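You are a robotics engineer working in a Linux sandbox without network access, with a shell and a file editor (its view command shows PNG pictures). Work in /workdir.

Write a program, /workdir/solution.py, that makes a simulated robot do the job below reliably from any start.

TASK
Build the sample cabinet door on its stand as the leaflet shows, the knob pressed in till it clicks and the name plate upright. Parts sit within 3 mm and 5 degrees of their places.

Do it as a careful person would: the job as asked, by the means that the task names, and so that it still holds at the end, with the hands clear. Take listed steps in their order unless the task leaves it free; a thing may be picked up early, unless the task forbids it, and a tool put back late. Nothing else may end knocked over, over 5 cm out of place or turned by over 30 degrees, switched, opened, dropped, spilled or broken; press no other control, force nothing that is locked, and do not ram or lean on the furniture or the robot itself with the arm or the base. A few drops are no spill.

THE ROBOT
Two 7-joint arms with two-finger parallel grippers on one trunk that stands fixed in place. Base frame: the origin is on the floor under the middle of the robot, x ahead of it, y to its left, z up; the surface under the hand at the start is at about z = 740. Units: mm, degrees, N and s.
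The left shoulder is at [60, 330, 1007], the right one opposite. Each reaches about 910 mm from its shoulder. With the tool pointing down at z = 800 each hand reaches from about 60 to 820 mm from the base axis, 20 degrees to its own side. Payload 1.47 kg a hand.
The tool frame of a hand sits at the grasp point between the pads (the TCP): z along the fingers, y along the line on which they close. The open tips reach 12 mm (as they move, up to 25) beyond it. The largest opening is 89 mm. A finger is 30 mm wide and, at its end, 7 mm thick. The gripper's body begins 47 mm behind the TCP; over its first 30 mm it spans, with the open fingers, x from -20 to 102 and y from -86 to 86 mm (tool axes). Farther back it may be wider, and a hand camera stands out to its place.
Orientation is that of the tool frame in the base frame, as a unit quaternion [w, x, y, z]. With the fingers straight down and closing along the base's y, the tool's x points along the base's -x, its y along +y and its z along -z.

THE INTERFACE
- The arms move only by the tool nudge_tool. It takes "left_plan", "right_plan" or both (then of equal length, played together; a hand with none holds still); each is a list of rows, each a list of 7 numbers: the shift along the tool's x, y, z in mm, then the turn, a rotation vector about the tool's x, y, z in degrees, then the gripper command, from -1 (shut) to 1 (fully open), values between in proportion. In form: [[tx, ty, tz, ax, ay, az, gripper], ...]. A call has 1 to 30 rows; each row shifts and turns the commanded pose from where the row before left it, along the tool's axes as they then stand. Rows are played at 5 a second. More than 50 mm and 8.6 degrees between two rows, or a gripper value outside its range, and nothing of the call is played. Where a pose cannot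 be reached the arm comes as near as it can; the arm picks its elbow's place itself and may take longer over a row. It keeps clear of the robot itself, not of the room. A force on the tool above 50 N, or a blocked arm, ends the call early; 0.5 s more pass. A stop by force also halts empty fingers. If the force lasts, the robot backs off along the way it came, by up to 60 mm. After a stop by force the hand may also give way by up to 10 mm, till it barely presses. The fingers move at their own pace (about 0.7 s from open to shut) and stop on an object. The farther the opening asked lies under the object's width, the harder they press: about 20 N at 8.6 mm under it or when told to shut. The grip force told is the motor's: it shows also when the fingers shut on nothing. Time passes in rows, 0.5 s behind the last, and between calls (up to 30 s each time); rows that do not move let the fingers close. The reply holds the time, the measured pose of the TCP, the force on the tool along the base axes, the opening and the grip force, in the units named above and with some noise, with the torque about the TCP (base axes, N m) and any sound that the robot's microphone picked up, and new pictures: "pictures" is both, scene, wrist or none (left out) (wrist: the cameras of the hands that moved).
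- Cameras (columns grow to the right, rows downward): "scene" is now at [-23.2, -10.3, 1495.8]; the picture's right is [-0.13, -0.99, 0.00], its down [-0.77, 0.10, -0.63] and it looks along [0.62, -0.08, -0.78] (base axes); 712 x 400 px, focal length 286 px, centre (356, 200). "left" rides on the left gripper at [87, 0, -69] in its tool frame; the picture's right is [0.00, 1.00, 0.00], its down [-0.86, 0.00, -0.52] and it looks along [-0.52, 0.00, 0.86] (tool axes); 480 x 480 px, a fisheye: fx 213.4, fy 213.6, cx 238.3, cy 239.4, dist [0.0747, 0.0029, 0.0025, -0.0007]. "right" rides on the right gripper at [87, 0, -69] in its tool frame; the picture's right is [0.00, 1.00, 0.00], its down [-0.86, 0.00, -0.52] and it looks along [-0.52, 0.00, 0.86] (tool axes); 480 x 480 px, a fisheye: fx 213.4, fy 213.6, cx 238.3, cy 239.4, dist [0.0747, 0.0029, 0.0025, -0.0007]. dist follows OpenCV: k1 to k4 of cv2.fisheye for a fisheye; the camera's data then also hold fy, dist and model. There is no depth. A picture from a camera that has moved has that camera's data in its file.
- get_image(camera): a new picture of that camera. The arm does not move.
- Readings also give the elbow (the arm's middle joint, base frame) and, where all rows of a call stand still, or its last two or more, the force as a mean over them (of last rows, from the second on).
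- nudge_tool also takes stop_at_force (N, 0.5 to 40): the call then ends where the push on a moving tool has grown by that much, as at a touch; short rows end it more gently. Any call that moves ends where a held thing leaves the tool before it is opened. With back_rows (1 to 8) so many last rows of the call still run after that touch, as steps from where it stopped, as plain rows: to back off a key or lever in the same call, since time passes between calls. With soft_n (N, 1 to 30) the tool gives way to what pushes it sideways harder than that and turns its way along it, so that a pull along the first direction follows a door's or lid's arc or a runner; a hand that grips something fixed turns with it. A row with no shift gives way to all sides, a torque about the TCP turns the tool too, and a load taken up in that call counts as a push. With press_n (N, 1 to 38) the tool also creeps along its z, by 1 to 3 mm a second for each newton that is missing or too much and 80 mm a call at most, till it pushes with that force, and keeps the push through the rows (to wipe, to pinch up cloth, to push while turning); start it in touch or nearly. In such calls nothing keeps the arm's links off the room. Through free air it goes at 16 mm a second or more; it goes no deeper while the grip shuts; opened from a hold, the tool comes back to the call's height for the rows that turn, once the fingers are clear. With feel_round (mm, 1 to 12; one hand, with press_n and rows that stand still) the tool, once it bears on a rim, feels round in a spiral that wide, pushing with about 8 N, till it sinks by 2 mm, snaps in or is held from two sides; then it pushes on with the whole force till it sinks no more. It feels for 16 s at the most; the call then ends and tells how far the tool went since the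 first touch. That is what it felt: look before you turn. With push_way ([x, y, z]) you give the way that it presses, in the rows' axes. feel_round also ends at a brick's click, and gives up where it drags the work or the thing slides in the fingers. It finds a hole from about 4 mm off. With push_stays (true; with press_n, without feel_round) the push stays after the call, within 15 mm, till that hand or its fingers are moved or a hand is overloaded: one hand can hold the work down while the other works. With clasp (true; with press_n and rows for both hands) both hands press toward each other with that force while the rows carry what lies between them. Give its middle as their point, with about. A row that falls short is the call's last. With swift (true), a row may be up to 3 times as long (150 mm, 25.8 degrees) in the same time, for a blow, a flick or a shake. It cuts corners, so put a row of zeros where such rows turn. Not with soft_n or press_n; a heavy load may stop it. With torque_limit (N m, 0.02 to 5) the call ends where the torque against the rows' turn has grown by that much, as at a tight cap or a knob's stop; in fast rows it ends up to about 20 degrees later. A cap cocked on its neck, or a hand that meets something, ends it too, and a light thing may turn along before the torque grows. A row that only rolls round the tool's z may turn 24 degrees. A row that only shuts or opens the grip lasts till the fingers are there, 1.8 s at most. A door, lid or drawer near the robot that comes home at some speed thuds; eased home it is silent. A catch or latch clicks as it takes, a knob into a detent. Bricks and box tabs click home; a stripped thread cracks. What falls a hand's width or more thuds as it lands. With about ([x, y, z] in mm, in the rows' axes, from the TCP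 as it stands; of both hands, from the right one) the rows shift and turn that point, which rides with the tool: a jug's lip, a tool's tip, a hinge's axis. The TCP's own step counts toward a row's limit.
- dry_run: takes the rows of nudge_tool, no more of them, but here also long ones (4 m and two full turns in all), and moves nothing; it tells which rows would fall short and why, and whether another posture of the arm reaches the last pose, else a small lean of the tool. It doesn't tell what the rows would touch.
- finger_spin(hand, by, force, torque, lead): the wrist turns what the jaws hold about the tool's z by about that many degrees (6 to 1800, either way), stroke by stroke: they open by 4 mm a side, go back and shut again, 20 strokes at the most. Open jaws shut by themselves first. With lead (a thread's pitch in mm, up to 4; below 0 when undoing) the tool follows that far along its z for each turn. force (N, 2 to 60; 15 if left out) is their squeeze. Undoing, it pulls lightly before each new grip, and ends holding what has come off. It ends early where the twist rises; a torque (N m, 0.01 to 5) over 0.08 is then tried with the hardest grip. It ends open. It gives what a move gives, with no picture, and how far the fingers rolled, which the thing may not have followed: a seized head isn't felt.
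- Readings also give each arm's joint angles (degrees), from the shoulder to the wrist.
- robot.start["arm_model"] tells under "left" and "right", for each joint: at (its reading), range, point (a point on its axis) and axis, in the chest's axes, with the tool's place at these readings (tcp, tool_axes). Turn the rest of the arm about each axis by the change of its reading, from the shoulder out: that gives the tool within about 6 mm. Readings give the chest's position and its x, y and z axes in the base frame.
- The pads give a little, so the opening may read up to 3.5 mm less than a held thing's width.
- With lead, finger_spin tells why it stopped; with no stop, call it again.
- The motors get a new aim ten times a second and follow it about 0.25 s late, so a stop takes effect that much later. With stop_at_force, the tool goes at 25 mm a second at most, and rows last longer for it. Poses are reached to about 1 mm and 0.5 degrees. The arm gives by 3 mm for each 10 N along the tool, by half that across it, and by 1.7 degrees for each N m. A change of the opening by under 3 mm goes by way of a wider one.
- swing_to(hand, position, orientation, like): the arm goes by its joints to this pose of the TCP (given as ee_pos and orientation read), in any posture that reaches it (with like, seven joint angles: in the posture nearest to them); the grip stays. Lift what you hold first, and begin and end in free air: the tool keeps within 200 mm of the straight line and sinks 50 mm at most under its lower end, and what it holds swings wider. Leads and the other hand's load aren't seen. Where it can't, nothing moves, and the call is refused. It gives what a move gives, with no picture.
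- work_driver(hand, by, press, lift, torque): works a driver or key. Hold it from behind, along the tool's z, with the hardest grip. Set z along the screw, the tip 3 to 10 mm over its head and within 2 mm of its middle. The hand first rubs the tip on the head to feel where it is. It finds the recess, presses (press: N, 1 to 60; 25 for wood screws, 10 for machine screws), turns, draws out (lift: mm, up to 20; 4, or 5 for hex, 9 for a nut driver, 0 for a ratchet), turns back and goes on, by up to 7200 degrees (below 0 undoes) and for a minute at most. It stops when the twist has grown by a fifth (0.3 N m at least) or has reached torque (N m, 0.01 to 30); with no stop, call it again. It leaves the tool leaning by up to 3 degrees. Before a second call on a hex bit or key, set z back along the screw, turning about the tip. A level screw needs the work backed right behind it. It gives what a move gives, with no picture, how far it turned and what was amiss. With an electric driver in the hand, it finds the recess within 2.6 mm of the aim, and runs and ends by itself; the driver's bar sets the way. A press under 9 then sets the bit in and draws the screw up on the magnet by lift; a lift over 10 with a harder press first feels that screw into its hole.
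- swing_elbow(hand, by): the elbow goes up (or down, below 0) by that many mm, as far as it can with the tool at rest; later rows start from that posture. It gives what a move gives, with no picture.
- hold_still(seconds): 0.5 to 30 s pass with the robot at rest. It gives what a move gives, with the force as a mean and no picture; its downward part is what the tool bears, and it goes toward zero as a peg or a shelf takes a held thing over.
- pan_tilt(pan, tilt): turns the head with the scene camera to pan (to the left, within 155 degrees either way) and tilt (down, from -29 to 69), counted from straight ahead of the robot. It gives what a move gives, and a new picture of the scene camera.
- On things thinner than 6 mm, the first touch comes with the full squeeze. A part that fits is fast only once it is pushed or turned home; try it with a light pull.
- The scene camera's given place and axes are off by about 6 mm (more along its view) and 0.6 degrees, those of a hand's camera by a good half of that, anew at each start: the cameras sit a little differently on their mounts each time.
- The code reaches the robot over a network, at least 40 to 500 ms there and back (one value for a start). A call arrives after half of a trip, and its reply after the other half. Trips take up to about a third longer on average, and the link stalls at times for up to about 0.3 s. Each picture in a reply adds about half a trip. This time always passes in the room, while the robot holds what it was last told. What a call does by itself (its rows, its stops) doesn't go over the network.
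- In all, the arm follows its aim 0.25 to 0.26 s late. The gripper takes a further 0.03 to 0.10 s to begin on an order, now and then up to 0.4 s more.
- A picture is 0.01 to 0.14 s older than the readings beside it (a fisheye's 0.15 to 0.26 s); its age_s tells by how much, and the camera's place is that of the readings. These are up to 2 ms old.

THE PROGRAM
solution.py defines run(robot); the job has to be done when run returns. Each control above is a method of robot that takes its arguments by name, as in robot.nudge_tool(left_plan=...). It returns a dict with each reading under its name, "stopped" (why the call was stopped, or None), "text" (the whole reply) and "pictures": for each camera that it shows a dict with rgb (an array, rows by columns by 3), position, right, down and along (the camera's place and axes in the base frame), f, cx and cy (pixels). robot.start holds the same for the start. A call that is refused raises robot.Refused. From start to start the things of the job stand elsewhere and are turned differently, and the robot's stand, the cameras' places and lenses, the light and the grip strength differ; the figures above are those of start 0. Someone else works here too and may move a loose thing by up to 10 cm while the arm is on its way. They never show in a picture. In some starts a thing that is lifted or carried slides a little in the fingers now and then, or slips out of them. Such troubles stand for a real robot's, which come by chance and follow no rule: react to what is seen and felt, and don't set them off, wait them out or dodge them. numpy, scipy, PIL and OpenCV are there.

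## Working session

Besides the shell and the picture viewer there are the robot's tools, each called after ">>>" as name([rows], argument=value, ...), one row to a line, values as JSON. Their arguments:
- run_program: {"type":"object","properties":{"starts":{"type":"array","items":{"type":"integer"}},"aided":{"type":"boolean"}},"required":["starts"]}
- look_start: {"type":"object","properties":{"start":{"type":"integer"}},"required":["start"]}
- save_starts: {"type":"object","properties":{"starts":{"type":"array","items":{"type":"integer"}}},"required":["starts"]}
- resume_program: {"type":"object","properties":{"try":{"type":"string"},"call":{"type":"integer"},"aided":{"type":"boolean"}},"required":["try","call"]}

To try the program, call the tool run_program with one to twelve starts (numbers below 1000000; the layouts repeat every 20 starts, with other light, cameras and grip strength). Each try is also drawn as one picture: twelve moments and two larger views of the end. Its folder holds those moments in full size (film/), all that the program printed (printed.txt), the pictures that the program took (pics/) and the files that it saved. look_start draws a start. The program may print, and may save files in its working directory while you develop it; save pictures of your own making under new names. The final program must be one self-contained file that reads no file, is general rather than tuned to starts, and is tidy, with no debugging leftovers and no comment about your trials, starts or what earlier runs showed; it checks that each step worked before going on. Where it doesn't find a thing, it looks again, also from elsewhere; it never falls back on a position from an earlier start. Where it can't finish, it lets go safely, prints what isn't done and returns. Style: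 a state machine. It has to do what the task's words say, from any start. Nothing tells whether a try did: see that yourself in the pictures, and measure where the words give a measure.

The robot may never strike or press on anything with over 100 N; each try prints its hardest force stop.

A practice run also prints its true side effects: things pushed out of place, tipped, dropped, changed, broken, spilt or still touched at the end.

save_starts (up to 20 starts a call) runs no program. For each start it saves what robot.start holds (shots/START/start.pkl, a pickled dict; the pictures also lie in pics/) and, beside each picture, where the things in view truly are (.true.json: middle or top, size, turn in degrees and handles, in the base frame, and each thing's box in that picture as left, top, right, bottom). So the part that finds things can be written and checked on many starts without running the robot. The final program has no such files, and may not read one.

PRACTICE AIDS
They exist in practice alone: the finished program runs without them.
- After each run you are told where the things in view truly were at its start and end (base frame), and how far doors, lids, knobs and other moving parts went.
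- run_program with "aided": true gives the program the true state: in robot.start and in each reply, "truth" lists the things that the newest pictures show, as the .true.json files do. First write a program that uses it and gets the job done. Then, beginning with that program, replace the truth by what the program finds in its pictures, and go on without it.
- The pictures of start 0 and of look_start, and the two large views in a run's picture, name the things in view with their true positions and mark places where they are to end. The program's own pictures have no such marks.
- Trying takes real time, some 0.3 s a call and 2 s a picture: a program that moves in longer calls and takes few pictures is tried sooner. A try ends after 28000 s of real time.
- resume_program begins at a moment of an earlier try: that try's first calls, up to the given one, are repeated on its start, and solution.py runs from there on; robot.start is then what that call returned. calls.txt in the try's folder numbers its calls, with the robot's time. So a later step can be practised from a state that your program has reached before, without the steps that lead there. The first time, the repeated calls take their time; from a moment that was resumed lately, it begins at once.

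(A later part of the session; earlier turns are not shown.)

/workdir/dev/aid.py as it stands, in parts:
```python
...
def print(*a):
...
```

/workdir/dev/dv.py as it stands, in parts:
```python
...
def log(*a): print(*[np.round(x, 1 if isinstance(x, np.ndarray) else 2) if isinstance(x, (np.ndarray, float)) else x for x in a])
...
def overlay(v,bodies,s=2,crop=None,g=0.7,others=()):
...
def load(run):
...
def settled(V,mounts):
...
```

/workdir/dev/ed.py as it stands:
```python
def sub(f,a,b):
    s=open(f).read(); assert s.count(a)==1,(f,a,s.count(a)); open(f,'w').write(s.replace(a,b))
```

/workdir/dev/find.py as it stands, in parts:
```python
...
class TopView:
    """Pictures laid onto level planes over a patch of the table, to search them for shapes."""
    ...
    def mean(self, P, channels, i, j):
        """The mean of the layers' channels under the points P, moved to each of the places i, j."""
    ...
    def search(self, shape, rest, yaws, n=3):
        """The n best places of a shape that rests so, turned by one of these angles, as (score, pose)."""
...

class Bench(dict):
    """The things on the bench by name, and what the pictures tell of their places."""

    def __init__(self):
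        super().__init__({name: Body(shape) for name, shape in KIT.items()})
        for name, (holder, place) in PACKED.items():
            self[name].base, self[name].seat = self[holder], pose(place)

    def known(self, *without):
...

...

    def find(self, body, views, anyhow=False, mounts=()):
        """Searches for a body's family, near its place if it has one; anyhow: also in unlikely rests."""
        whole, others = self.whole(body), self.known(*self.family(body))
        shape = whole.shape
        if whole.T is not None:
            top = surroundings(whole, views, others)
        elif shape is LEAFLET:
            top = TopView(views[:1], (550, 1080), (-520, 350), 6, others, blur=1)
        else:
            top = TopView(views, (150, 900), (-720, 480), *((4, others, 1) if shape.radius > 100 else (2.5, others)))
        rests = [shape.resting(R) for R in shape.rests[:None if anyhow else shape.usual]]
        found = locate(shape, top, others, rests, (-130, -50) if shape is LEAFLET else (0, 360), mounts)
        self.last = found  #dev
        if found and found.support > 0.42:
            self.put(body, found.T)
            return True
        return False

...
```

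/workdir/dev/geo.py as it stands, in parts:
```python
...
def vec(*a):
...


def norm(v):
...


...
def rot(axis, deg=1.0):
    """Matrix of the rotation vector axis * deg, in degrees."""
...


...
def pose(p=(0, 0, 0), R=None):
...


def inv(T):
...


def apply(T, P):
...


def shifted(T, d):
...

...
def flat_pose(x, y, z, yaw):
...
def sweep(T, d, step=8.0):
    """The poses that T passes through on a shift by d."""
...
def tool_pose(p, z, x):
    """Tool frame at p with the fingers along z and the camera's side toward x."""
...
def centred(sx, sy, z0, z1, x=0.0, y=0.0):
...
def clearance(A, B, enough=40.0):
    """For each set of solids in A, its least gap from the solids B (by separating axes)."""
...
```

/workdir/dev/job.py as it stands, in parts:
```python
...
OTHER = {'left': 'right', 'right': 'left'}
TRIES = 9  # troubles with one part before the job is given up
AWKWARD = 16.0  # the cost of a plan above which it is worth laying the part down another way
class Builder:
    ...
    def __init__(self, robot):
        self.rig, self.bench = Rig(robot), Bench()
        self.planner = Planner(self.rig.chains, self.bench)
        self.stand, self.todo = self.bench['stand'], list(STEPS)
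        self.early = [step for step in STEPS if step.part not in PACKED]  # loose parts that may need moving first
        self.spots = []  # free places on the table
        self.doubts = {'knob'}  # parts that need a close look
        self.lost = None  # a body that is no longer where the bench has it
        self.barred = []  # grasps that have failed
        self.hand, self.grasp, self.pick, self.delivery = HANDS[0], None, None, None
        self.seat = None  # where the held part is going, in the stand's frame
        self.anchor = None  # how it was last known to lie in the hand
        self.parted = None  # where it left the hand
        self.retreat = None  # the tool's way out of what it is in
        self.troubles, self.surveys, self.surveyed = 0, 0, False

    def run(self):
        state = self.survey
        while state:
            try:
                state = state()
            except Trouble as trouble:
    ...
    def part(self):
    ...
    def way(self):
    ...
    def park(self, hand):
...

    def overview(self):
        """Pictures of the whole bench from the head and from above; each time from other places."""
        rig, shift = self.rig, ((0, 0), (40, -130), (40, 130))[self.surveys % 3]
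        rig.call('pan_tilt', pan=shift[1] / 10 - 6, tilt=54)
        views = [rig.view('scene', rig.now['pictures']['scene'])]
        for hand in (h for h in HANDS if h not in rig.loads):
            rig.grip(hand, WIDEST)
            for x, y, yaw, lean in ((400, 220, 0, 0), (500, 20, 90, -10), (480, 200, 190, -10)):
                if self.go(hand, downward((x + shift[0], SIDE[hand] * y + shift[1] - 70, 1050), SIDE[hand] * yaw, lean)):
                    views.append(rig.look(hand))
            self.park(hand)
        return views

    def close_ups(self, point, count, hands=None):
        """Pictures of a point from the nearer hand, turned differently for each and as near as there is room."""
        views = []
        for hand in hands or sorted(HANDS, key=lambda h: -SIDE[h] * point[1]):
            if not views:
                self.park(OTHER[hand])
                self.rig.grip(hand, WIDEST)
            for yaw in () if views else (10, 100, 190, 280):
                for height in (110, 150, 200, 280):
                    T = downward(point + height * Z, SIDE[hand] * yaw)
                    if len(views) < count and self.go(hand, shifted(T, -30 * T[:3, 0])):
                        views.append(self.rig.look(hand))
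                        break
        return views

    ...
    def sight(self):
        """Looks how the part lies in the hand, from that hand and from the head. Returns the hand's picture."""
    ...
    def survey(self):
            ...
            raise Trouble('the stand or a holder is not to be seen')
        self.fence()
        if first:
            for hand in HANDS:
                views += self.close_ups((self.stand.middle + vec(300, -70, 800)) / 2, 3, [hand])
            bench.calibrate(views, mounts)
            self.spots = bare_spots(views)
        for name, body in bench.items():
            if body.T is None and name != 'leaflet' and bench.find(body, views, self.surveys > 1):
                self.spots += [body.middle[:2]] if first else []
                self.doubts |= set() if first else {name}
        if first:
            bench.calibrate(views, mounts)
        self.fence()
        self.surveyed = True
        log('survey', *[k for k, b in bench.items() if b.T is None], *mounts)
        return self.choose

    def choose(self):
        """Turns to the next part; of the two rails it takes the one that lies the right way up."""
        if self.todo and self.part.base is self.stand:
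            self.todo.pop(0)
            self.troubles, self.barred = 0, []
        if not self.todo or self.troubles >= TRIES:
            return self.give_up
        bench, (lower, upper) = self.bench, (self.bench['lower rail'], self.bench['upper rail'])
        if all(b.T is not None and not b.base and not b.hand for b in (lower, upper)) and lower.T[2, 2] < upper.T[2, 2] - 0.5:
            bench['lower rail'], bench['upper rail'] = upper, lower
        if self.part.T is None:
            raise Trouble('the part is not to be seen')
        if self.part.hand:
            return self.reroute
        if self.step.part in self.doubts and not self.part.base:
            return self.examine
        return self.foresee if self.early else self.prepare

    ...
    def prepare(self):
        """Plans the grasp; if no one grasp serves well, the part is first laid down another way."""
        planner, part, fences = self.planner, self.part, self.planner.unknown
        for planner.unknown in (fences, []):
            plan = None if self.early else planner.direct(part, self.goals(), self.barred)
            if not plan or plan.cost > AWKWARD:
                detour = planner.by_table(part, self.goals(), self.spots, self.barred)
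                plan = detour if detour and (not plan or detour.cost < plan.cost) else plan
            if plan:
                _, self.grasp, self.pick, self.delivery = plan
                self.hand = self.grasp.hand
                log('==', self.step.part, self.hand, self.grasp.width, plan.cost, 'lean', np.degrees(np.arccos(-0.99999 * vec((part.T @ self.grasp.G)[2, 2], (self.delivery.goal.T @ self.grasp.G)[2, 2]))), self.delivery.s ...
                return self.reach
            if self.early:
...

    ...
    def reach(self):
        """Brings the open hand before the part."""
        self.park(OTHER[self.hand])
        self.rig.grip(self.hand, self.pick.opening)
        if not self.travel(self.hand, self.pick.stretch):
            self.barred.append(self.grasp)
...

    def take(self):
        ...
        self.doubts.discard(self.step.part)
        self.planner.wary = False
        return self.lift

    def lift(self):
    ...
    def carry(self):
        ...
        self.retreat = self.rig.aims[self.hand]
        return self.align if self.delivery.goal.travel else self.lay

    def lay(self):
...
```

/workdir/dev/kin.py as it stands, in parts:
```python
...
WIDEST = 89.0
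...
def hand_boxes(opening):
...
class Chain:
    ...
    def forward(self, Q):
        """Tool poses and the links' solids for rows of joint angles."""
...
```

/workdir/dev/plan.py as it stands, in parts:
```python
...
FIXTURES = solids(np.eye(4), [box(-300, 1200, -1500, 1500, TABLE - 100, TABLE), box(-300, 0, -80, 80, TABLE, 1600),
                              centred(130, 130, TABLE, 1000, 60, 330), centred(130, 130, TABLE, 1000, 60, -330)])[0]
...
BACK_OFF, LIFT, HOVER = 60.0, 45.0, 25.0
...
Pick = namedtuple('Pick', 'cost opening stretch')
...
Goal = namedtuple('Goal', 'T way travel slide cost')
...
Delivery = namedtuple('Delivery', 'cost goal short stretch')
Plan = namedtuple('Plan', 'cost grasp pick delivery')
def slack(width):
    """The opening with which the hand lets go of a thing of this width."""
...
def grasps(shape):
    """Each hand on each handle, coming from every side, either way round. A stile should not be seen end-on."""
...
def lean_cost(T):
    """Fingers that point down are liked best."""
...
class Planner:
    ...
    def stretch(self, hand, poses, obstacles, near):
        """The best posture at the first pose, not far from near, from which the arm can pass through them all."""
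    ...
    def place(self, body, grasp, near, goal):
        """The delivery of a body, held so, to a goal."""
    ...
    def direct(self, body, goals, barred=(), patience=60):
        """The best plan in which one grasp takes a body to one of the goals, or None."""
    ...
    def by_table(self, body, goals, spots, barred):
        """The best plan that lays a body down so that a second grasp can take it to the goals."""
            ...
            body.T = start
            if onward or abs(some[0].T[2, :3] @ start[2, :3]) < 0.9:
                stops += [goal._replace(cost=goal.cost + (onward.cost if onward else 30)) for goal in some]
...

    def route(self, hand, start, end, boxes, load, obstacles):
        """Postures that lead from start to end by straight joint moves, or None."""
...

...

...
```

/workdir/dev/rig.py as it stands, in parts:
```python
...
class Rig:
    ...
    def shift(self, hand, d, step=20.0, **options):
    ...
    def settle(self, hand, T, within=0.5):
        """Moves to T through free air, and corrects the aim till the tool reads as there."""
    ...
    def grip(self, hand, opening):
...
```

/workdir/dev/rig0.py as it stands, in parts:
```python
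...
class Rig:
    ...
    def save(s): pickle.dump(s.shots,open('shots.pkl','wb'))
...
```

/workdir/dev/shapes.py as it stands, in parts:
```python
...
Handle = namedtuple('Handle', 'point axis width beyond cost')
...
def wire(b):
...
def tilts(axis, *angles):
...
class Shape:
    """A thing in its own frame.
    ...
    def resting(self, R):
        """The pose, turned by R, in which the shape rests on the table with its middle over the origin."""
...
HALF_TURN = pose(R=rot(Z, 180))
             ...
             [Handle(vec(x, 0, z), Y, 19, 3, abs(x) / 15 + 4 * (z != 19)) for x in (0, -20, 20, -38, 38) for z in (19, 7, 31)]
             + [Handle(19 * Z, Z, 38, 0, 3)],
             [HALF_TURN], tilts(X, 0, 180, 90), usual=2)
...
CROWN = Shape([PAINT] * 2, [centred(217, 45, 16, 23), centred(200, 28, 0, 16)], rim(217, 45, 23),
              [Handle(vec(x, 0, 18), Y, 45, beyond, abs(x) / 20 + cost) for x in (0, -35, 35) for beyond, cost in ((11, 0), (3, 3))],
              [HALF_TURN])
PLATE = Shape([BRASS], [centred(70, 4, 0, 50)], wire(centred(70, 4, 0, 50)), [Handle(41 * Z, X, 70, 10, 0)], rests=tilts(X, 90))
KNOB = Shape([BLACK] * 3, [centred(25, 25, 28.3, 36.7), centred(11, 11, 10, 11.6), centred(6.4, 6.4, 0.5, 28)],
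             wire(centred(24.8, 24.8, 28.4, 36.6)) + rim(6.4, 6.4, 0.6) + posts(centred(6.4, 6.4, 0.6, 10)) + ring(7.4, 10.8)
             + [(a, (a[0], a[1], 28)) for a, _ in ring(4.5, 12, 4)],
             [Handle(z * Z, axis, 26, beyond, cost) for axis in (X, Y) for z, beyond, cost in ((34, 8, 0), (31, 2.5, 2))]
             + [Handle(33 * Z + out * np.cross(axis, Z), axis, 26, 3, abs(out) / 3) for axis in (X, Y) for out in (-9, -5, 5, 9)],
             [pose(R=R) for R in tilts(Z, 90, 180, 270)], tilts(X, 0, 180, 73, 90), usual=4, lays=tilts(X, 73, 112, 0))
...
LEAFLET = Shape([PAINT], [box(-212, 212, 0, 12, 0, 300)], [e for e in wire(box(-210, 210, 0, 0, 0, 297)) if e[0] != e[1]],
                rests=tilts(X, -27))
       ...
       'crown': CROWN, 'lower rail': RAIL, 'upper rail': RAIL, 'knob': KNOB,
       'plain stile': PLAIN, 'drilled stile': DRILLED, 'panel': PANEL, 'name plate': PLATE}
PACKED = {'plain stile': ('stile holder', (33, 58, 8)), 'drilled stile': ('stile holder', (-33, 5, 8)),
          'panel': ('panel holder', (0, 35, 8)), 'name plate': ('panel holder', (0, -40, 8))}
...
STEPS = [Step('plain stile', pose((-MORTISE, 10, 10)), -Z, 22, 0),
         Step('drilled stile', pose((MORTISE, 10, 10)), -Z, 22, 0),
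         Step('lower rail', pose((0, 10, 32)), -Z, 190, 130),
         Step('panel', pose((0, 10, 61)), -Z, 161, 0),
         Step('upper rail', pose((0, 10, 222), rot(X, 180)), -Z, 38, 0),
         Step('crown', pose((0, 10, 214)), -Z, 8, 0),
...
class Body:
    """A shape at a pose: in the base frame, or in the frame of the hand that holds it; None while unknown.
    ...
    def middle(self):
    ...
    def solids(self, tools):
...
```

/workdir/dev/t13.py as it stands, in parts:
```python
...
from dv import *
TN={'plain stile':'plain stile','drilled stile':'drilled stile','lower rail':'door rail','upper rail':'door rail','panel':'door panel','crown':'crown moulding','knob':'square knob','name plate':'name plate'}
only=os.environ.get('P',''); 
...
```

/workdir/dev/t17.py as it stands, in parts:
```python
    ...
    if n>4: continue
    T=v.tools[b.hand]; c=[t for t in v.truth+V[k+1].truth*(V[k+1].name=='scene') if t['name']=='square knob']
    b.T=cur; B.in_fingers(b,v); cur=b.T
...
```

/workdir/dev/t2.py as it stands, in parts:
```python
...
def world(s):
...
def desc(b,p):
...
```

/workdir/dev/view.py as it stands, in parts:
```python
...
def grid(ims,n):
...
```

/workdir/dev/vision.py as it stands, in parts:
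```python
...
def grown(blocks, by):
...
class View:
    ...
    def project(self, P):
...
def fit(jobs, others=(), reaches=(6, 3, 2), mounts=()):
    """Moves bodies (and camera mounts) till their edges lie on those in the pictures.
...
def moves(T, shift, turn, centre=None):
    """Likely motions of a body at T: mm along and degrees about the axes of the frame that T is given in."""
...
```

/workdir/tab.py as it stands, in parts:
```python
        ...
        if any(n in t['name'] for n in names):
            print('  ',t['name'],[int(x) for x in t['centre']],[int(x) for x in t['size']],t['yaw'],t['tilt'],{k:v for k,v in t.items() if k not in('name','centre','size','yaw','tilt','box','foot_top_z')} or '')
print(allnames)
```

View /workdir/v.png

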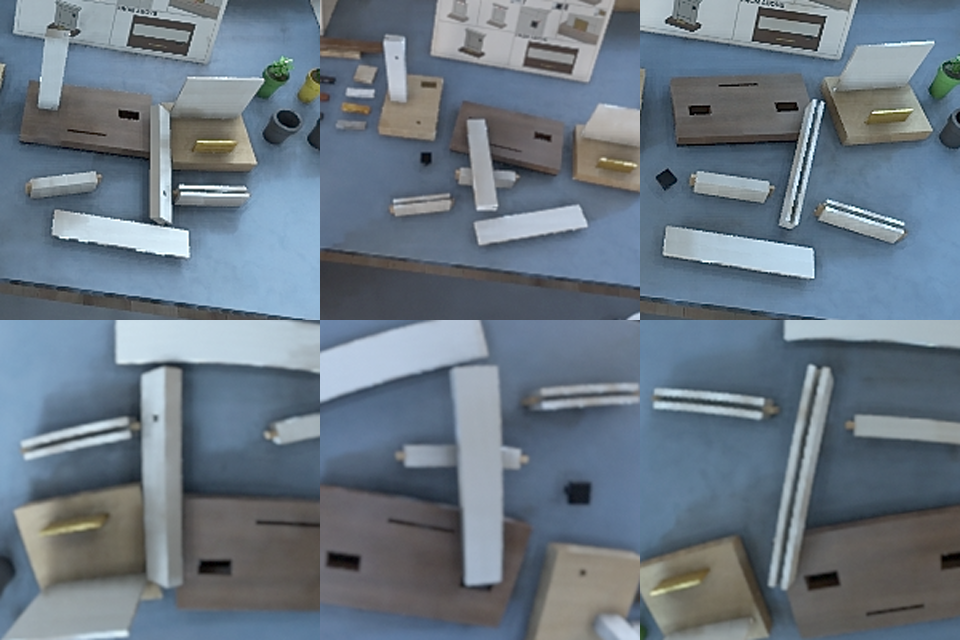

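```bash
cd /workdir/dev; cp -r /workdir/dev /tmp/dev_before_propped 2>/dev/null; mkdir -p old/v030; cp head.py geo.py shapes.py kin.py plan.py vision.py find.py rig.py job.py old/v030/
python3 - <<'E'
from ed import sub
sub('find.py','''class Bench(dict):''','''def locate_leaning(shape, top, others):
    """The same for a thing that has fallen and may lean on others: first its main block is found, then which way round it is."""
    size = np.ptp(shape.boxes[0], axis=0)
    axes = np.eye(3)[np.argsort(-size)]
    frame = pose(R=axes * np.linalg.det(axes)) @ pose(-shape.boxes[0].mean(0))
    main = np.sort(apply(frame, shape.boxes[0]), axis=0)
    block, hits = Shape(shape.tones[:1], [main], wire(main)), []
    for roll, (rise, lift) in product((0, 20, 90), ((0, 16), (0, 32), (30, 0), (20, 26), (55, 0), (80, 0))):
        R = rot(Y, np.degrees(np.arctan(rise / size.max()))) @ rot(X, roll)
        hits += top.search(block, shifted(block.resting(R), lift * Z), np.arange(0, 360, np.degrees(2 * top.cell / block.radius)), 2)

    def fitted(shape, T, spread, reaches):
        body = Body(shape, T)
        fit([(body, top.views, moves(T, (spread,) * 3, (spread,) * 3, body.middle))], others, reaches)
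        return body

    hits = sorted(hits, key=lambda hit: -hit[0])[:6]
    blocks = [fitted(block, T @ pose(R=rot(X, roll)), 9, (8, 5, 3, 2)) for _, T in hits for roll in (0, -35, 35)]
    T = max(blocks, key=lambda b: b.evidence).T
    bodies = [fitted(shape, T @ pose(R=rot(axis, 180)) @ frame, 1, (3, 2)) for axis in (0 * X, X, Y, Z)]
    solid = np.vstack([FIXTURES] + [b.solids(top.views[0].tools) for b in others])
    return max((b for b in bodies if -5 < clearance(b.solids({})[None], solid)[0] < 5), key=lambda b: b.evidence, default=None)


class Bench(dict):''')
sub('find.py','''        self.last = found  #dev
        if found and''','''        if anyhow and body.shape.handles and not (found and found.support > 0.62):
            rival = locate_leaning(shape, top, others)
            log('  leaning', found and (found.support, found.evidence), rival and (rival.support, rival.evidence))
            found = rival if rival and (not found or rival.evidence > 1.2 * found.evidence + 3) else found
        self.last = found  #dev
        if found and''')
E
cat > t23.py <<'E'
# t23.py RUN 'name' : search for a fallen part in the first survey after the drop, then in the next close-ups
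from dv import *
TN={'lower rail':'door rail','upper rail':'door rail','panel':'door panel','crown':'crown moulding','knob':'square knob'}
run,name=sys.argv[1:3]; V,m=load(run); settled(V,m)
k0=next(k for k,v in enumerate(V) if v.name=='scene' and 'overview' in v.tag and k>5 and v.bench()[name].T is None and (len(sys.argv)<4 or k>=int(sys.argv[3])))
k1=next(k for k in range(k0+1,len(V)+1) if k==len(V) or 'overview' not in V[k].tag or V[k].name=='scene')
B=V[k0].bench(); b=B[name]; tr=[t for v in V[k0:k1] for t in v.truth if t['name']==TN.get(name,name)]
ims=[]
def show(views):
    t=time.time(); ok=B.find(b,views,True)
    print(run,len(views),'views',ok,ok and (b.middle.round(),np.degrees(np.arcsin(b.T[2,:3])).round(),round(b.last.support if 0 else B.last.support,2)),'%.0fs'%(time.time()-t),'truth',tr and min(((t['centre'],t['tilt'],t['foot_top_z']) for t in tr),key=lambda t:norm(vec(*t[0])-b.middle) if ok else 0))
    if ok:
        for v in sorted(views,key=lambda v:norm(v.T[:3,3]-b.middle)+2*norm(v.project(b.middle)-v.centre*(1,.8)))[:2]: ims.append(overlay(v,[b],2,330,0.7,B.known(b)))
show(V[k0:k1])
k2=[k for k in range(k1,min(len(V),k1+2)) if 'close_ups' in V[k].tag]
if k2 and b.T is not None: show([V[k] for k in k2])
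if ims: save('/tmp/t23_%s.png'%run,grid(ims,4))
E
export OMP_NUM_THREADS=1; (python3 t23.py 31.2 'drilled stile' > a.txt 2>&1 &); python3 t23.py 31.3 'plain stile'; python3 t23.py 31.5 'plain stile'; cat a.txt
```

```text
  leaning None (np.float64(0.7165290568678702), np.float64(261.2817435520411))
31.3 6 views True (array([389., -67., 786.]), array([ 1., 87., -3.]), np.float64(0.72)) 43s truth ([389.0, -68.0, 787.0], 177, [772.0, 802.0])
  leaning None (np.float64(0.6685266988973744), np.float64(101.93689512630255))
31.3 2 views True (array([357., -73., 785.]), array([ 1., 87., -3.]), np.float64(0.67)) 59s truth ([389.0, -68.0, 787.0], 177, [772.0, 802.0])
  leaning None None
31.5 6 views False False 38s truth ([415.0, -215.0, 779.0], 94, [740.0, 818.0])
  leaning None None
31.2 6 views False False 41s truth ([412.0, -211.0, 772.0], 48, [740.0, 804.0])
```

```bash
cd /workdir/dev; python3 - <<'E'
from ed import sub
sub('find.py','''    T = max(blocks, key=lambda b: b.evidence).T
''','''    log('   hits', [(round(float(s), 2), T[:3, 3].round().tolist()) for s, T in hits], [round(b.evidence) for b in blocks])
    T = max(blocks, key=lambda b: b.evidence).T
''')
sub('find.py','''    return max((b for b in bodies if''','''    log('   ways', T[:3, 3], T[2, :3] * 57, [(round(b.evidence), round(float(b.support), 2), round(clearance(b.solids({})[None], solid)[0])) for b in bodies])
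    return max((b for b in bodies if''')
E
export OMP_NUM_THREADS=1; (python3 t23.py 31.2 'drilled stile' > a.txt 2>&1 &); python3 t23.py 31.5 'plain stile'; sleep 5; cat a.txt
```

```text
   hits [(0.89, [410.0, -224.0, 774.0]), (0.77, [390.0, -204.0, 774.0]), (0.75, [414.0, -216.0, 775.0]), (0.72, [386.0, -216.0, 775.0]), (0.71, [442.0, -224.0, 791.0]), (0.69, [402.0, -212.0, 791.0])] [95, 149, 53, 71, 23, 3, 88, 43, 54, 33, 3, 1, 17, -29, -5, 60, 2, 32]
   ways [ 413.2 -220.3  775.4] [-10.9  50.   25.1] [(172, 0.57, -5), (149, 0.63, -6), (172, 0.57, -5), (149, 0.63, -6)]
  leaning None None
31.5 6 views False False 41s truth ([415.0, -215.0, 779.0], 94, [740.0, 818.0])
```

```bash
cd /workdir/dev; sleep 10; cat a.txt; python3 - <<'E'
from dv import *
import pickle
for run,name in (('31.2','drilled stile'),('31.5','plain stile')):
    V,m=load(run)
    print([ (k,v.name,v.tag.split('/')[-2:]) for k,v in enumerate(V)][18:40:1] if run=='31.5' else '')
E
```

```text
   hits [(0.72, [582.0, -720.0, 795.0]), (0.7, [582.0, -720.0, 791.0]), (0.69, [374.0, -204.0, 775.0]), (0.67, [366.0, -204.0, 774.0]), (0.66, [586.0, -720.0, 774.0]), (0.65, [818.0, 448.0, 795.0])] [-26, 9, 13, -22, -12, 8, 48, 129, -38, 38, -38, 123, -9, -33, -29, 4, 4, 1]
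   ways [ 371.4 -209.5  768.5] [ 6.4 42.2 37.8] [(129, 0.62, -25), (39, 0.44, -24), (129, 0.61, -25), (42, 0.44, -24)]
  leaning None None
31.2 6 views False False 47s truth ([412.0, -211.0, 772.0], 48, [740.0, 804.0])

[(18, 'right', ['seek', 'close_ups']), (19, 'scene', ['survey', 'overview']), (20, 'left', ['survey', 'overview']), (21, 'left', ['survey', 'overview']), (22, 'right', ['survey', 'overview']), (23, 'right', ['survey', 'overview']), (24, 'right', ['survey', 'overview']), (25, 'right', ['seek', 'close_ups']), (26, 'right', ['seek', 'close_ups']), (27, 'scene', ['survey', 'overview']), (28, 'left', ['survey', 'overview']), (29, 'left', ['survey', 'overview']), (30, 'left', ['survey', 'overview']), (31, 'right', ['survey', 'overview']), (32, 'right', ['survey', 'overview']), (33, 'right', ['survey', 'overview']), (34, 'right', ['seek', 'close_ups']), (35, 'right', ['seek', 'close_ups']), (36, 'scene', ['survey', 'overview']), (37, 'left', ['survey', 'overview']), (38, 'left', ['survey', 'overview']), (39, 'left', ['survey', 'overview'])]
```

```bash
cd /workdir/dev; python3 - <<'E'
import re
s=open('find.py').read()
a=s.index('def locate_leaning'); b=s.index('class Bench(dict)')
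s=s[:a]+'''def locate_leaning(shape, top, others):
    """The same for a thing that has fallen and may lean on others. Its main block is sought, then the best fits are varied."""
    size = np.ptp(shape.boxes[0], axis=0)
    axes, length = np.eye(3)[np.argsort(-size)], size.max()
    frame = pose(R=axes * np.linalg.det(axes)) @ pose(-shape.boxes[0].mean(0))
    main = np.sort(apply(frame, shape.boxes[0]), axis=0)
    block, hits = Shape(shape.tones[:1], [main], wire(main)), []
    for roll, (rise, lift) in product((0, 45, 90, 135), ((0, 30), (28, 0), (50, 0), (75, 0))):
        R = rot(Y, np.degrees(np.arctan(rise / length))) @ rot(X, roll)
        hits += top.search(block, shifted(block.resting(R), lift * Z), np.arange(0, 360, np.degrees(2 * top.cell / block.radius)), 2)
    ground = np.vstack([FIXTURES] + [b.solids(top.views[0].tools) for b in others])
    flips, random = [pose(R=rot(axis, 180)) for axis in (0 * X, X, Y, Z)], np.random.default_rng(0)

    def trial(T):
        body = Body(shape, T @ frame)
        fit([(body, top.views, moves(body.T, (6, 6, 6), (6, 6, 6), body.middle))], others, (7, 4, 2))
        return body.evidence / (1 + (clearance(body.solids({})[None], ground)[0] / 12) ** 2), body

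    pool = [trial(T @ flip) for _, T in sorted(hits, key=lambda hit: -hit[0])[:8] for flip in flips[:2]]
    for k in range(120):
        pool.sort(key=lambda entry: -entry[0])
        spread = random.normal(0, 1 - k / 150, (2, 3))
        change = pose(spread[0] * (length / 12, 3, 3), rot(spread[1] * (20, 3, 2))) @ flips[k % 4]
        pool.append(trial(pool[random.integers(6 - k // 20)][1].T @ inv(frame) @ change))
    log('   pool', [round(w) for w, _ in pool[:6]], [round(w) for w, _ in pool[-30:]])
    return max(pool, key=lambda entry: entry[0])[1]


'''+s[b:]
open('find.py','w').write(s)
from ed import sub
sub('find.py','''    def find(self, body, views, anyhow=False, mounts=()):
        """Searches for a body's family, near its place if it has one; anyhow: also in unlikely rests."""''',
'''    def find(self, body, views, anyhow=False, mounts=(), fell=None):
        """Searches for a body's family: near its place if it has one, or round the point where it fell. anyhow: also in unlikely rests."""''')
sub('find.py','''        elif shape is LEAFLET:
''','''        elif fell is not None:
            top = TopView(views, *(fell[:2, None] + vec(-300, 300)), *((4, others, 1) if shape.radius > 100 else (2.5, others)))
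        elif shape is LEAFLET:
''')
sub('t23.py','ok=B.find(b,views,True)','ok=B.find(b,views,True,fell=vec(*tr[0]["centre"])+(90,60,0))')
E
export OMP_NUM_THREADS=1; (python3 t23.py 31.2 'drilled stile' > a.txt 2>&1 &); python3 t23.py 31.5 'plain stile'; python3 t23.py 31.3 'plain stile'; sleep 5; cat a.txt; python3 -c "
import cv2,numpy as np
ims=[cv2.imread('/tmp/t23_31.%d.png'%k) for k in (2,3,5)]; w=max(i.shape[1] for i in ims if i is not None)
cv2.imwrite('/workdir/v.png',np.vstack([np.pad(i,((0,0),(0,w-i.shape[1]),(0,0))) for i in ims if i is not None]))"
```

```text
   pool [471, 468, 467, 467, 467, 467] [117, 114, 111, 100, 98, 95, 94, 92, 85, 84, 82, 74, 73, 72, 67, 67, 61, 53, 49, 48, 44, 40, 39, 28, 27, 16, 13, -6, -8, 294]
  leaning None (np.float64(0.8634939665838594), np.float64(474.2094504076774))
31.5 6 views True (array([ 414., -215.,  778.]), array([ 78.,   4., -11.]), np.float64(0.86)) 75s truth ([415.0, -215.0, 779.0], 94, [740.0, 818.0])
   pool [216, 216, 216, 216, 216, 216] [35, 33, 32, 31, 31, 27, 27, 25, 24, 23, 22, 20, 10, 8, 5, 4, 4, 3, -2, -5, -6, -8, -9, -12, -13, -16, -22, -30, -37, 148]
  leaning None (np.float64(0.8981719880376453), np.float64(215.8243614473013))
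31.5 2 views True (array([ 414., -216.,  779.]), array([79., -4., 11.]), np.float64(0.9)) 74s truth ([415.0, -215.0, 779.0], 94, [740.0, 818.0])
   pool [260, 260, 259, 259, 259, 259] [189, 186, 183, 181, 176, 171, 170, 169, 167, 158, 148, 146, 127, 124, 124, 123, 115, 109, 96, 96, 92, 90, 89, 88, 76, 76, 66, 25, 23, 248]
  leaning None (np.float64(0.7173487283591076), np.float64(263.074676304561))
31.3 6 views True (array([389., -67., 786.]), array([ 0., 87., -3.]), np.float64(0.72)) 72s truth ([389.0, -68.0, 787.0], 177, [772.0, 802.0])
   pool [138, 138, 138, 138, 138, 137] [51, 50, 50, 50, 49, 47, 46, 45, 44, 39, 39, 39, 39, 38, 37, 37, 37, 36, 36, 35, 33, 32, 30, 22, 20, 11, 3, -3, -13, 85]
  leaning None (np.float64(0.7722660524418544), np.float64(151.54008301524115))
31.3 2 views True (array([390., -69., 783.]), array([  0., -87.,   3.]), np.float64(0.77)) 76s truth ([389.0, -68.0, 787.0], 177, [772.0, 802.0])
   pool [233, 233, 233, 233, 232, 232] [37, 31, 30, 27, 26, 24, 22, 20, 18, 18, 17, 12, 12, 10, 9, 7, -1, -2, -7, -8, -8, -11, -21, -23, -25, -27, -30, -43, -54, 146]
  leaning None (np.float64(0.7904363827032851), np.float64(252.27269735268948))
31.2 6 views True (array([ 412., -210.,  773.]), array([ 48., -42.,  -6.]), np.float64(0.79)) 76s truth ([412.0, -211.0, 772.0], 48, [740.0, 804.0])
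   pool [130, 128, 128, 128, 128, 128] [5, 4, 2, 1, -1, -1, -4, -4, -6, -7, -7, -9, -11, -14, -20, -23, -23, -29, -29, -30, -31, -34, -36, -38, -41, -42, -47, -50, -56, 63]
  leaning None (np.float64(0.8898085125476644), np.float64(146.48472034763037))
31.2 2 views True (array([ 413., -211.,  770.]), array([ 47., -42.,  -6.]), np.float64(0.89)) 76s truth ([412.0, -211.0, 772.0], 48, [740.0, 804.0])
```

```bash
cd /workdir/dev; python3 - <<'E'
from ed import sub
sub('shapes.py','''+ [Handle(19 * Z, Z, 38, 0, 3)],''','''+ [Handle(vec(x, 0, 19), Z, 38, 4, 3) for x in (0, -42, 42)],''')
sub('shapes.py','''for beyond, cost in ((11, 0), (3, 3))],
              [HALF_TURN])''','''for beyond, cost in ((11, 0), (3, 3))],
              [HALF_TURN], tilts(X, 0, 180), lays=tilts(X, 0))''')
sub('shapes.py','''wire(centred(70, 4, 0, 50)), [Handle(41 * Z, X, 70, 10, 0)], rests=tilts(X, 90))''',
'''wire(centred(70, 4, 0, 50)),
              [Handle(41 * Z, X, 70, 10, 0), Handle(8 * Z, X, 70, 0.3, 3)], rests=tilts(X, 90, 270))''')
sub('plan.py','''            if onward or abs(some[0].T[2, :3] @ start[2, :3]) < 0.9:''','''            if onward or (body.shape is KNOB and abs(some[0].T[2, :3] @ start[2, :3]) < 0.9):''')
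sub('plan.py','''    def route(self''','''    def by_hand(self, body, goals):
        """Two plans: one hand picks a body up and holds it out, and the other takes it on to the goals. Or None."""
        givers, takers, found = [], [], []
        for grasp in grasps(body.shape):
            pick = lean_cost(body.T @ grasp.G) < 2.2 and self.pick(body, grasp)
            givers += [(grasp.cost + pick.cost, grasp, pick)] if pick else []
            for goal in goals:
                delivery = lean_cost(goal.T @ grasp.G) < 1.5 and self.place(body, grasp, self.chains[grasp.hand].easy, goal)
                takers += [(grasp.cost + delivery.cost, grasp, delivery)] if delivery else []
        pairs = [(a[0] + b[0], *a[1:], *b[1:]) for a, b in product(givers, takers) if a[1].hand != b[1].hand]
        for cost, first, pick, second, delivery in sorted(pairs, key=lambda pair: pair[0]):
            room = min(clearance(solids(sweep(a.G, -BACK_OFF * a.G[:3, 2], 15), hand_boxes(slack(a.width))),
                                 solids(b.G, hand_boxes(b.width))[0]).min() for a, b in ((first, second), (second, first)))
            meeting = room > 4 and self.meeting(body, first, second)
            if meeting:
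                extra, goal, holding, coming = meeting
                cost += extra + max(0, 16 - room) / 3
                found.append((Plan(cost, first, pick, Delivery(0, goal, 0, holding)), Plan(cost, second, Pick(0, slack(second.width), coming), delivery)))
            if len(found) == 10:
                break
        return min(found, key=lambda plans: plans[0].cost, default=None)

    def meeting(self, body, first, second):
        """The best pose in the air for a body held with both these grasps: its cost, itself as a goal, and both hands' stretches."""
        toward = (first.G[:3, 2] - second.G[:3, 2]) * self.chains[first.hand].side
        frame = tool_pose(np.zeros(3), -Y, X) @ inv(tool_pose(body.shape.middle, toward, first.G[:3, 1]))
        obstacles, found = self.obstacles(body), []
        for point, yaw, roll in product(((360, 0, 950), (420, 0, 1120)), (0, -30, 30), range(0, 360, 30)):
            M = pose(point, rot(Z, yaw) @ rot(Y, roll)) @ frame
            ways = [sweep(T, -BACK_OFF * T[:3, 2], 60) for T in (M @ first.G, M @ second.G)]
            hands = [solids(way, hand_boxes(WIDEST)) for way in ways]
            if max(way[0][2, 2] for way in ways) > 0.3 or clearance(np.vstack(hands), obstacles).min() < 25:
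                continue
            holding = self.stretch(first.hand, ways[0][[0, -1]], np.vstack([obstacles, *hands[1]]), self.chains[first.hand].easy)
            arm = holding and np.vstack([obstacles, *hands[0], grown(self.chains[first.hand].forward(holding.q)[1][0], 30)])
            coming = holding and self.stretch(second.hand, ways[1][[-1, 0]], arm, self.chains[second.hand].easy)
            if coming:
                found.append((holding.cost + coming.cost, Goal(M, -Z, 0, 0, 0), holding, coming))
        return min(found, key=lambda meeting: meeting[0], default=None)

    def route(self''')
sub('job.py','''        self.retreat = None  # the tool's way out of what it is in
''','''        self.retreat = None  # the tool's way out of what it is in
        self.relay = None  # the plan of the hand that is to take the part over
        self.giver = None  # the grasp of the hand that is holding the part out
''')
sub('job.py','''            if body.T is None and name != 'leaflet' and bench.find(body, views, self.surveys > 1):
''','''            fell = self.parted if body is self.part and self.troubles % 3 else None
            if body.T is None and name != 'leaflet' and bench.find(body, views, self.surveys > 1, fell=fell):
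''')
sub('job.py','''if no one grasp serves well, the part is first laid down another way."""''','''if no one grasp serves well, the part is first laid down another way or handed over."""''')
sub('job.py','''            if plan:
                _, self.grasp''','''            if not plan and not self.early:
                plan, self.relay = planner.by_hand(part, self.goals()) or (None, None)
            if plan:
                _, self.grasp''')
sub('job.py','''        """Brings the open hand before the part."""
        self.park(OTHER[self.hand])
''','''        """Brings the open hand before the part."""
        if not self.giver:
            self.park(OTHER[self.hand])
''')
sub('job.py','''        self.planner.wary = False
        return self.lift
''','''        self.planner.wary, self.parted = False, None
        return self.take_over if self.giver else self.lift
''')
sub('job.py','''        return self.align if self.delivery.goal.travel else self.lay
''','''        return self.hold_out if self.relay else self.align if self.delivery.goal.travel else self.lay

    def hold_out(self):
        """Holds the part where the other hand is to take it; to that hand it is like a part at rest."""
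        self.sight()
        self.rig.settle(self.hand, self.delivery.goal.T @ inv(self.part.T))
        self.giver = self.grasp._replace(G=inv(self.part.T))
        self.part.T, self.part.hand = self.delivery.goal.T, None
        _, self.grasp, self.pick, self.delivery = self.relay
        self.hand, self.relay, self.retreat = self.grasp.hand, None, None
        return self.reach

    def take_over(self):
        """Takes the first hand off the part."""
        rig, giver = self.rig, self.giver
        self.giver, self.retreat = None, None
        rig.grip(giver.hand, slack(giver.width))
        rig.shift(giver.hand, -BACK_OFF * rig.aims[giver.hand][:3, 2], 10)
        self.sight()
        return self.carry
''')
sub('job.py','''            self.retreat = None
        if not self.todo or self.troubles >= TRIES:
''','''            self.retreat = None
        giver, self.giver, self.relay = self.giver, None, None
        if giver:
            self.hand = self.part.hand = giver.hand
            self.grasp, self.anchor, self.part.T = giver, inv(giver.G), inv(giver.G)
            return self.recover
        if not self.todo or self.troubles >= TRIES:
''')
E
cat > t24.py <<'E'
# plans for parts that have fallen into awkward rests
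from t2 import *
cases={'rail':('lower rail',rot(X,90)),'urail':('upper rail',rot(X,90)),'crown':('crown',rot(X,180)),'plate':('name plate',rot(X,90)),'stile':('drilled stile',rot(X,90)),'stile2':('drilled stile',rot(Y,90)),'flip':('upper rail',np.eye(3))}
s=int(sys.argv[1])
for c in sys.argv[2:]:
  for yaw in (20,110,200):
    B,P=world(s); S=B['stand'].T; name,R=cases[c]; k=[st.part for st in STEPS].index(name); st=STEPS[k]; b=B[name]
    for d in STEPS[:k]: B[d.part].T=S@d.seat
    for d in STEPS[k+1:]:
        if d.part not in PACKED: B[d.part].T=None
    b.T=flat_pose(330,-100,0,yaw)@b.shape.resting(R); t=time.time()
    goals=[Goal(S@st.seat@u,S[:3,:3]@st.way,st.travel,st.slide,0) for u in b.shape.turns]
    p=P.direct(b,goals); o='direct '+(desc(b,p) if p else 'NONE')
    if not p or p.cost>AWKWARD:
        q=P.by_table(b,goals,[vec(330,-100),vec(330,100)],[]); o+=' | table '+(desc(b,q)+' up%s'%q.delivery.goal.T[2,:3].round(1) if q else 'NONE')+' %.0fs'%(time.time()-t)
        h=P.by_hand(b,goals); o+=' | hand '+(desc(b,h[0])+' -> '+desc(Body(b.shape,h[0].delivery.goal.T),h[1])+' at %s'%h[0].delivery.goal.T[:3,3].round() if h else 'NONE')
    print(s,c,yaw,o,'%.0fs'%(time.time()-t),flush=True)
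E
export OMP_NUM_THREADS=1; (timeout 570 python3 t24.py 2 rail stile > a.txt 2>&1 &) ; timeout 570 python3 t24.py 2 plate crown > b.txt 2>&1; cat a.txt b.txt
```

```text
2 rail 20 direct r38/54 20.5 l0/90 s55 | table r38/54 28.0 l0/0 up[0. 1. 0.] 24s | hand r38/54 16.4 l0/49 -> l19/33 16.4 l49/30 s123 at [ 437.   -4. 1112.] 59s
2 rail 110 direct r38/54 20.7 l0/90 s55 | table r38/54 27.9 l0/0 up[0. 1. 0.] 18s | hand r38/54 16.2 l0/46 -> l19/33 16.2 l46/30 s123 at [ 412.  -12. 1107.] 47s
2 rail 200 direct r38/54 20.7 l0/90 s55 | table r38/54 28.0 l0/0 up[0. 1. 0.] 19s | hand r38/54 16.1 l0/46 -> l19/33 16.1 l46/30 s123 at [ 412.  -12. 1107.] 49s
2 stile 20 direct NONE | table r38/54 13.1 l0/90 up[0. 0. 1.] 13s | hand l38/54 12.2 l0/45 -> r19/33 12.2 l45/0 at [ 420.   75. 1045.] 32s
2 plate 20 direct NONE | table NONE 4s | hand r70/86 19.4 l0/55 -> l70/84 19.4 l55/20 at [ 420.  -14. 1100.] 33s
2 plate 110 direct NONE | table NONE 4s | hand r70/86 19.5 l0/55 -> l70/84 19.5 l55/20 at [ 420.  -14. 1100.] 29s
2 plate 200 direct NONE | table NONE 3s | hand r70/86 19.4 l0/55 -> l70/84 19.4 l55/20 at [ 420.  -14. 1100.] 24s
2 crown 20 direct NONE | table NONE 1s | hand l45/61 21.3 l0/90 -> r45/59 21.3 l90/0 at [ 414.   10. 1120.] 40s
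2 crown 110 direct NONE | table NONE 2s | hand l45/61 21.1 l0/90 -> r45/59 21.1 l90/0 at [ 420.   11. 1120.] 44s
2 crown 200 direct NONE | table NONE 2s | hand l45/61 21.3 l0/90 -> r45/59 21.3 l90/0 at [ 414.   10. 1120.] 46s
```

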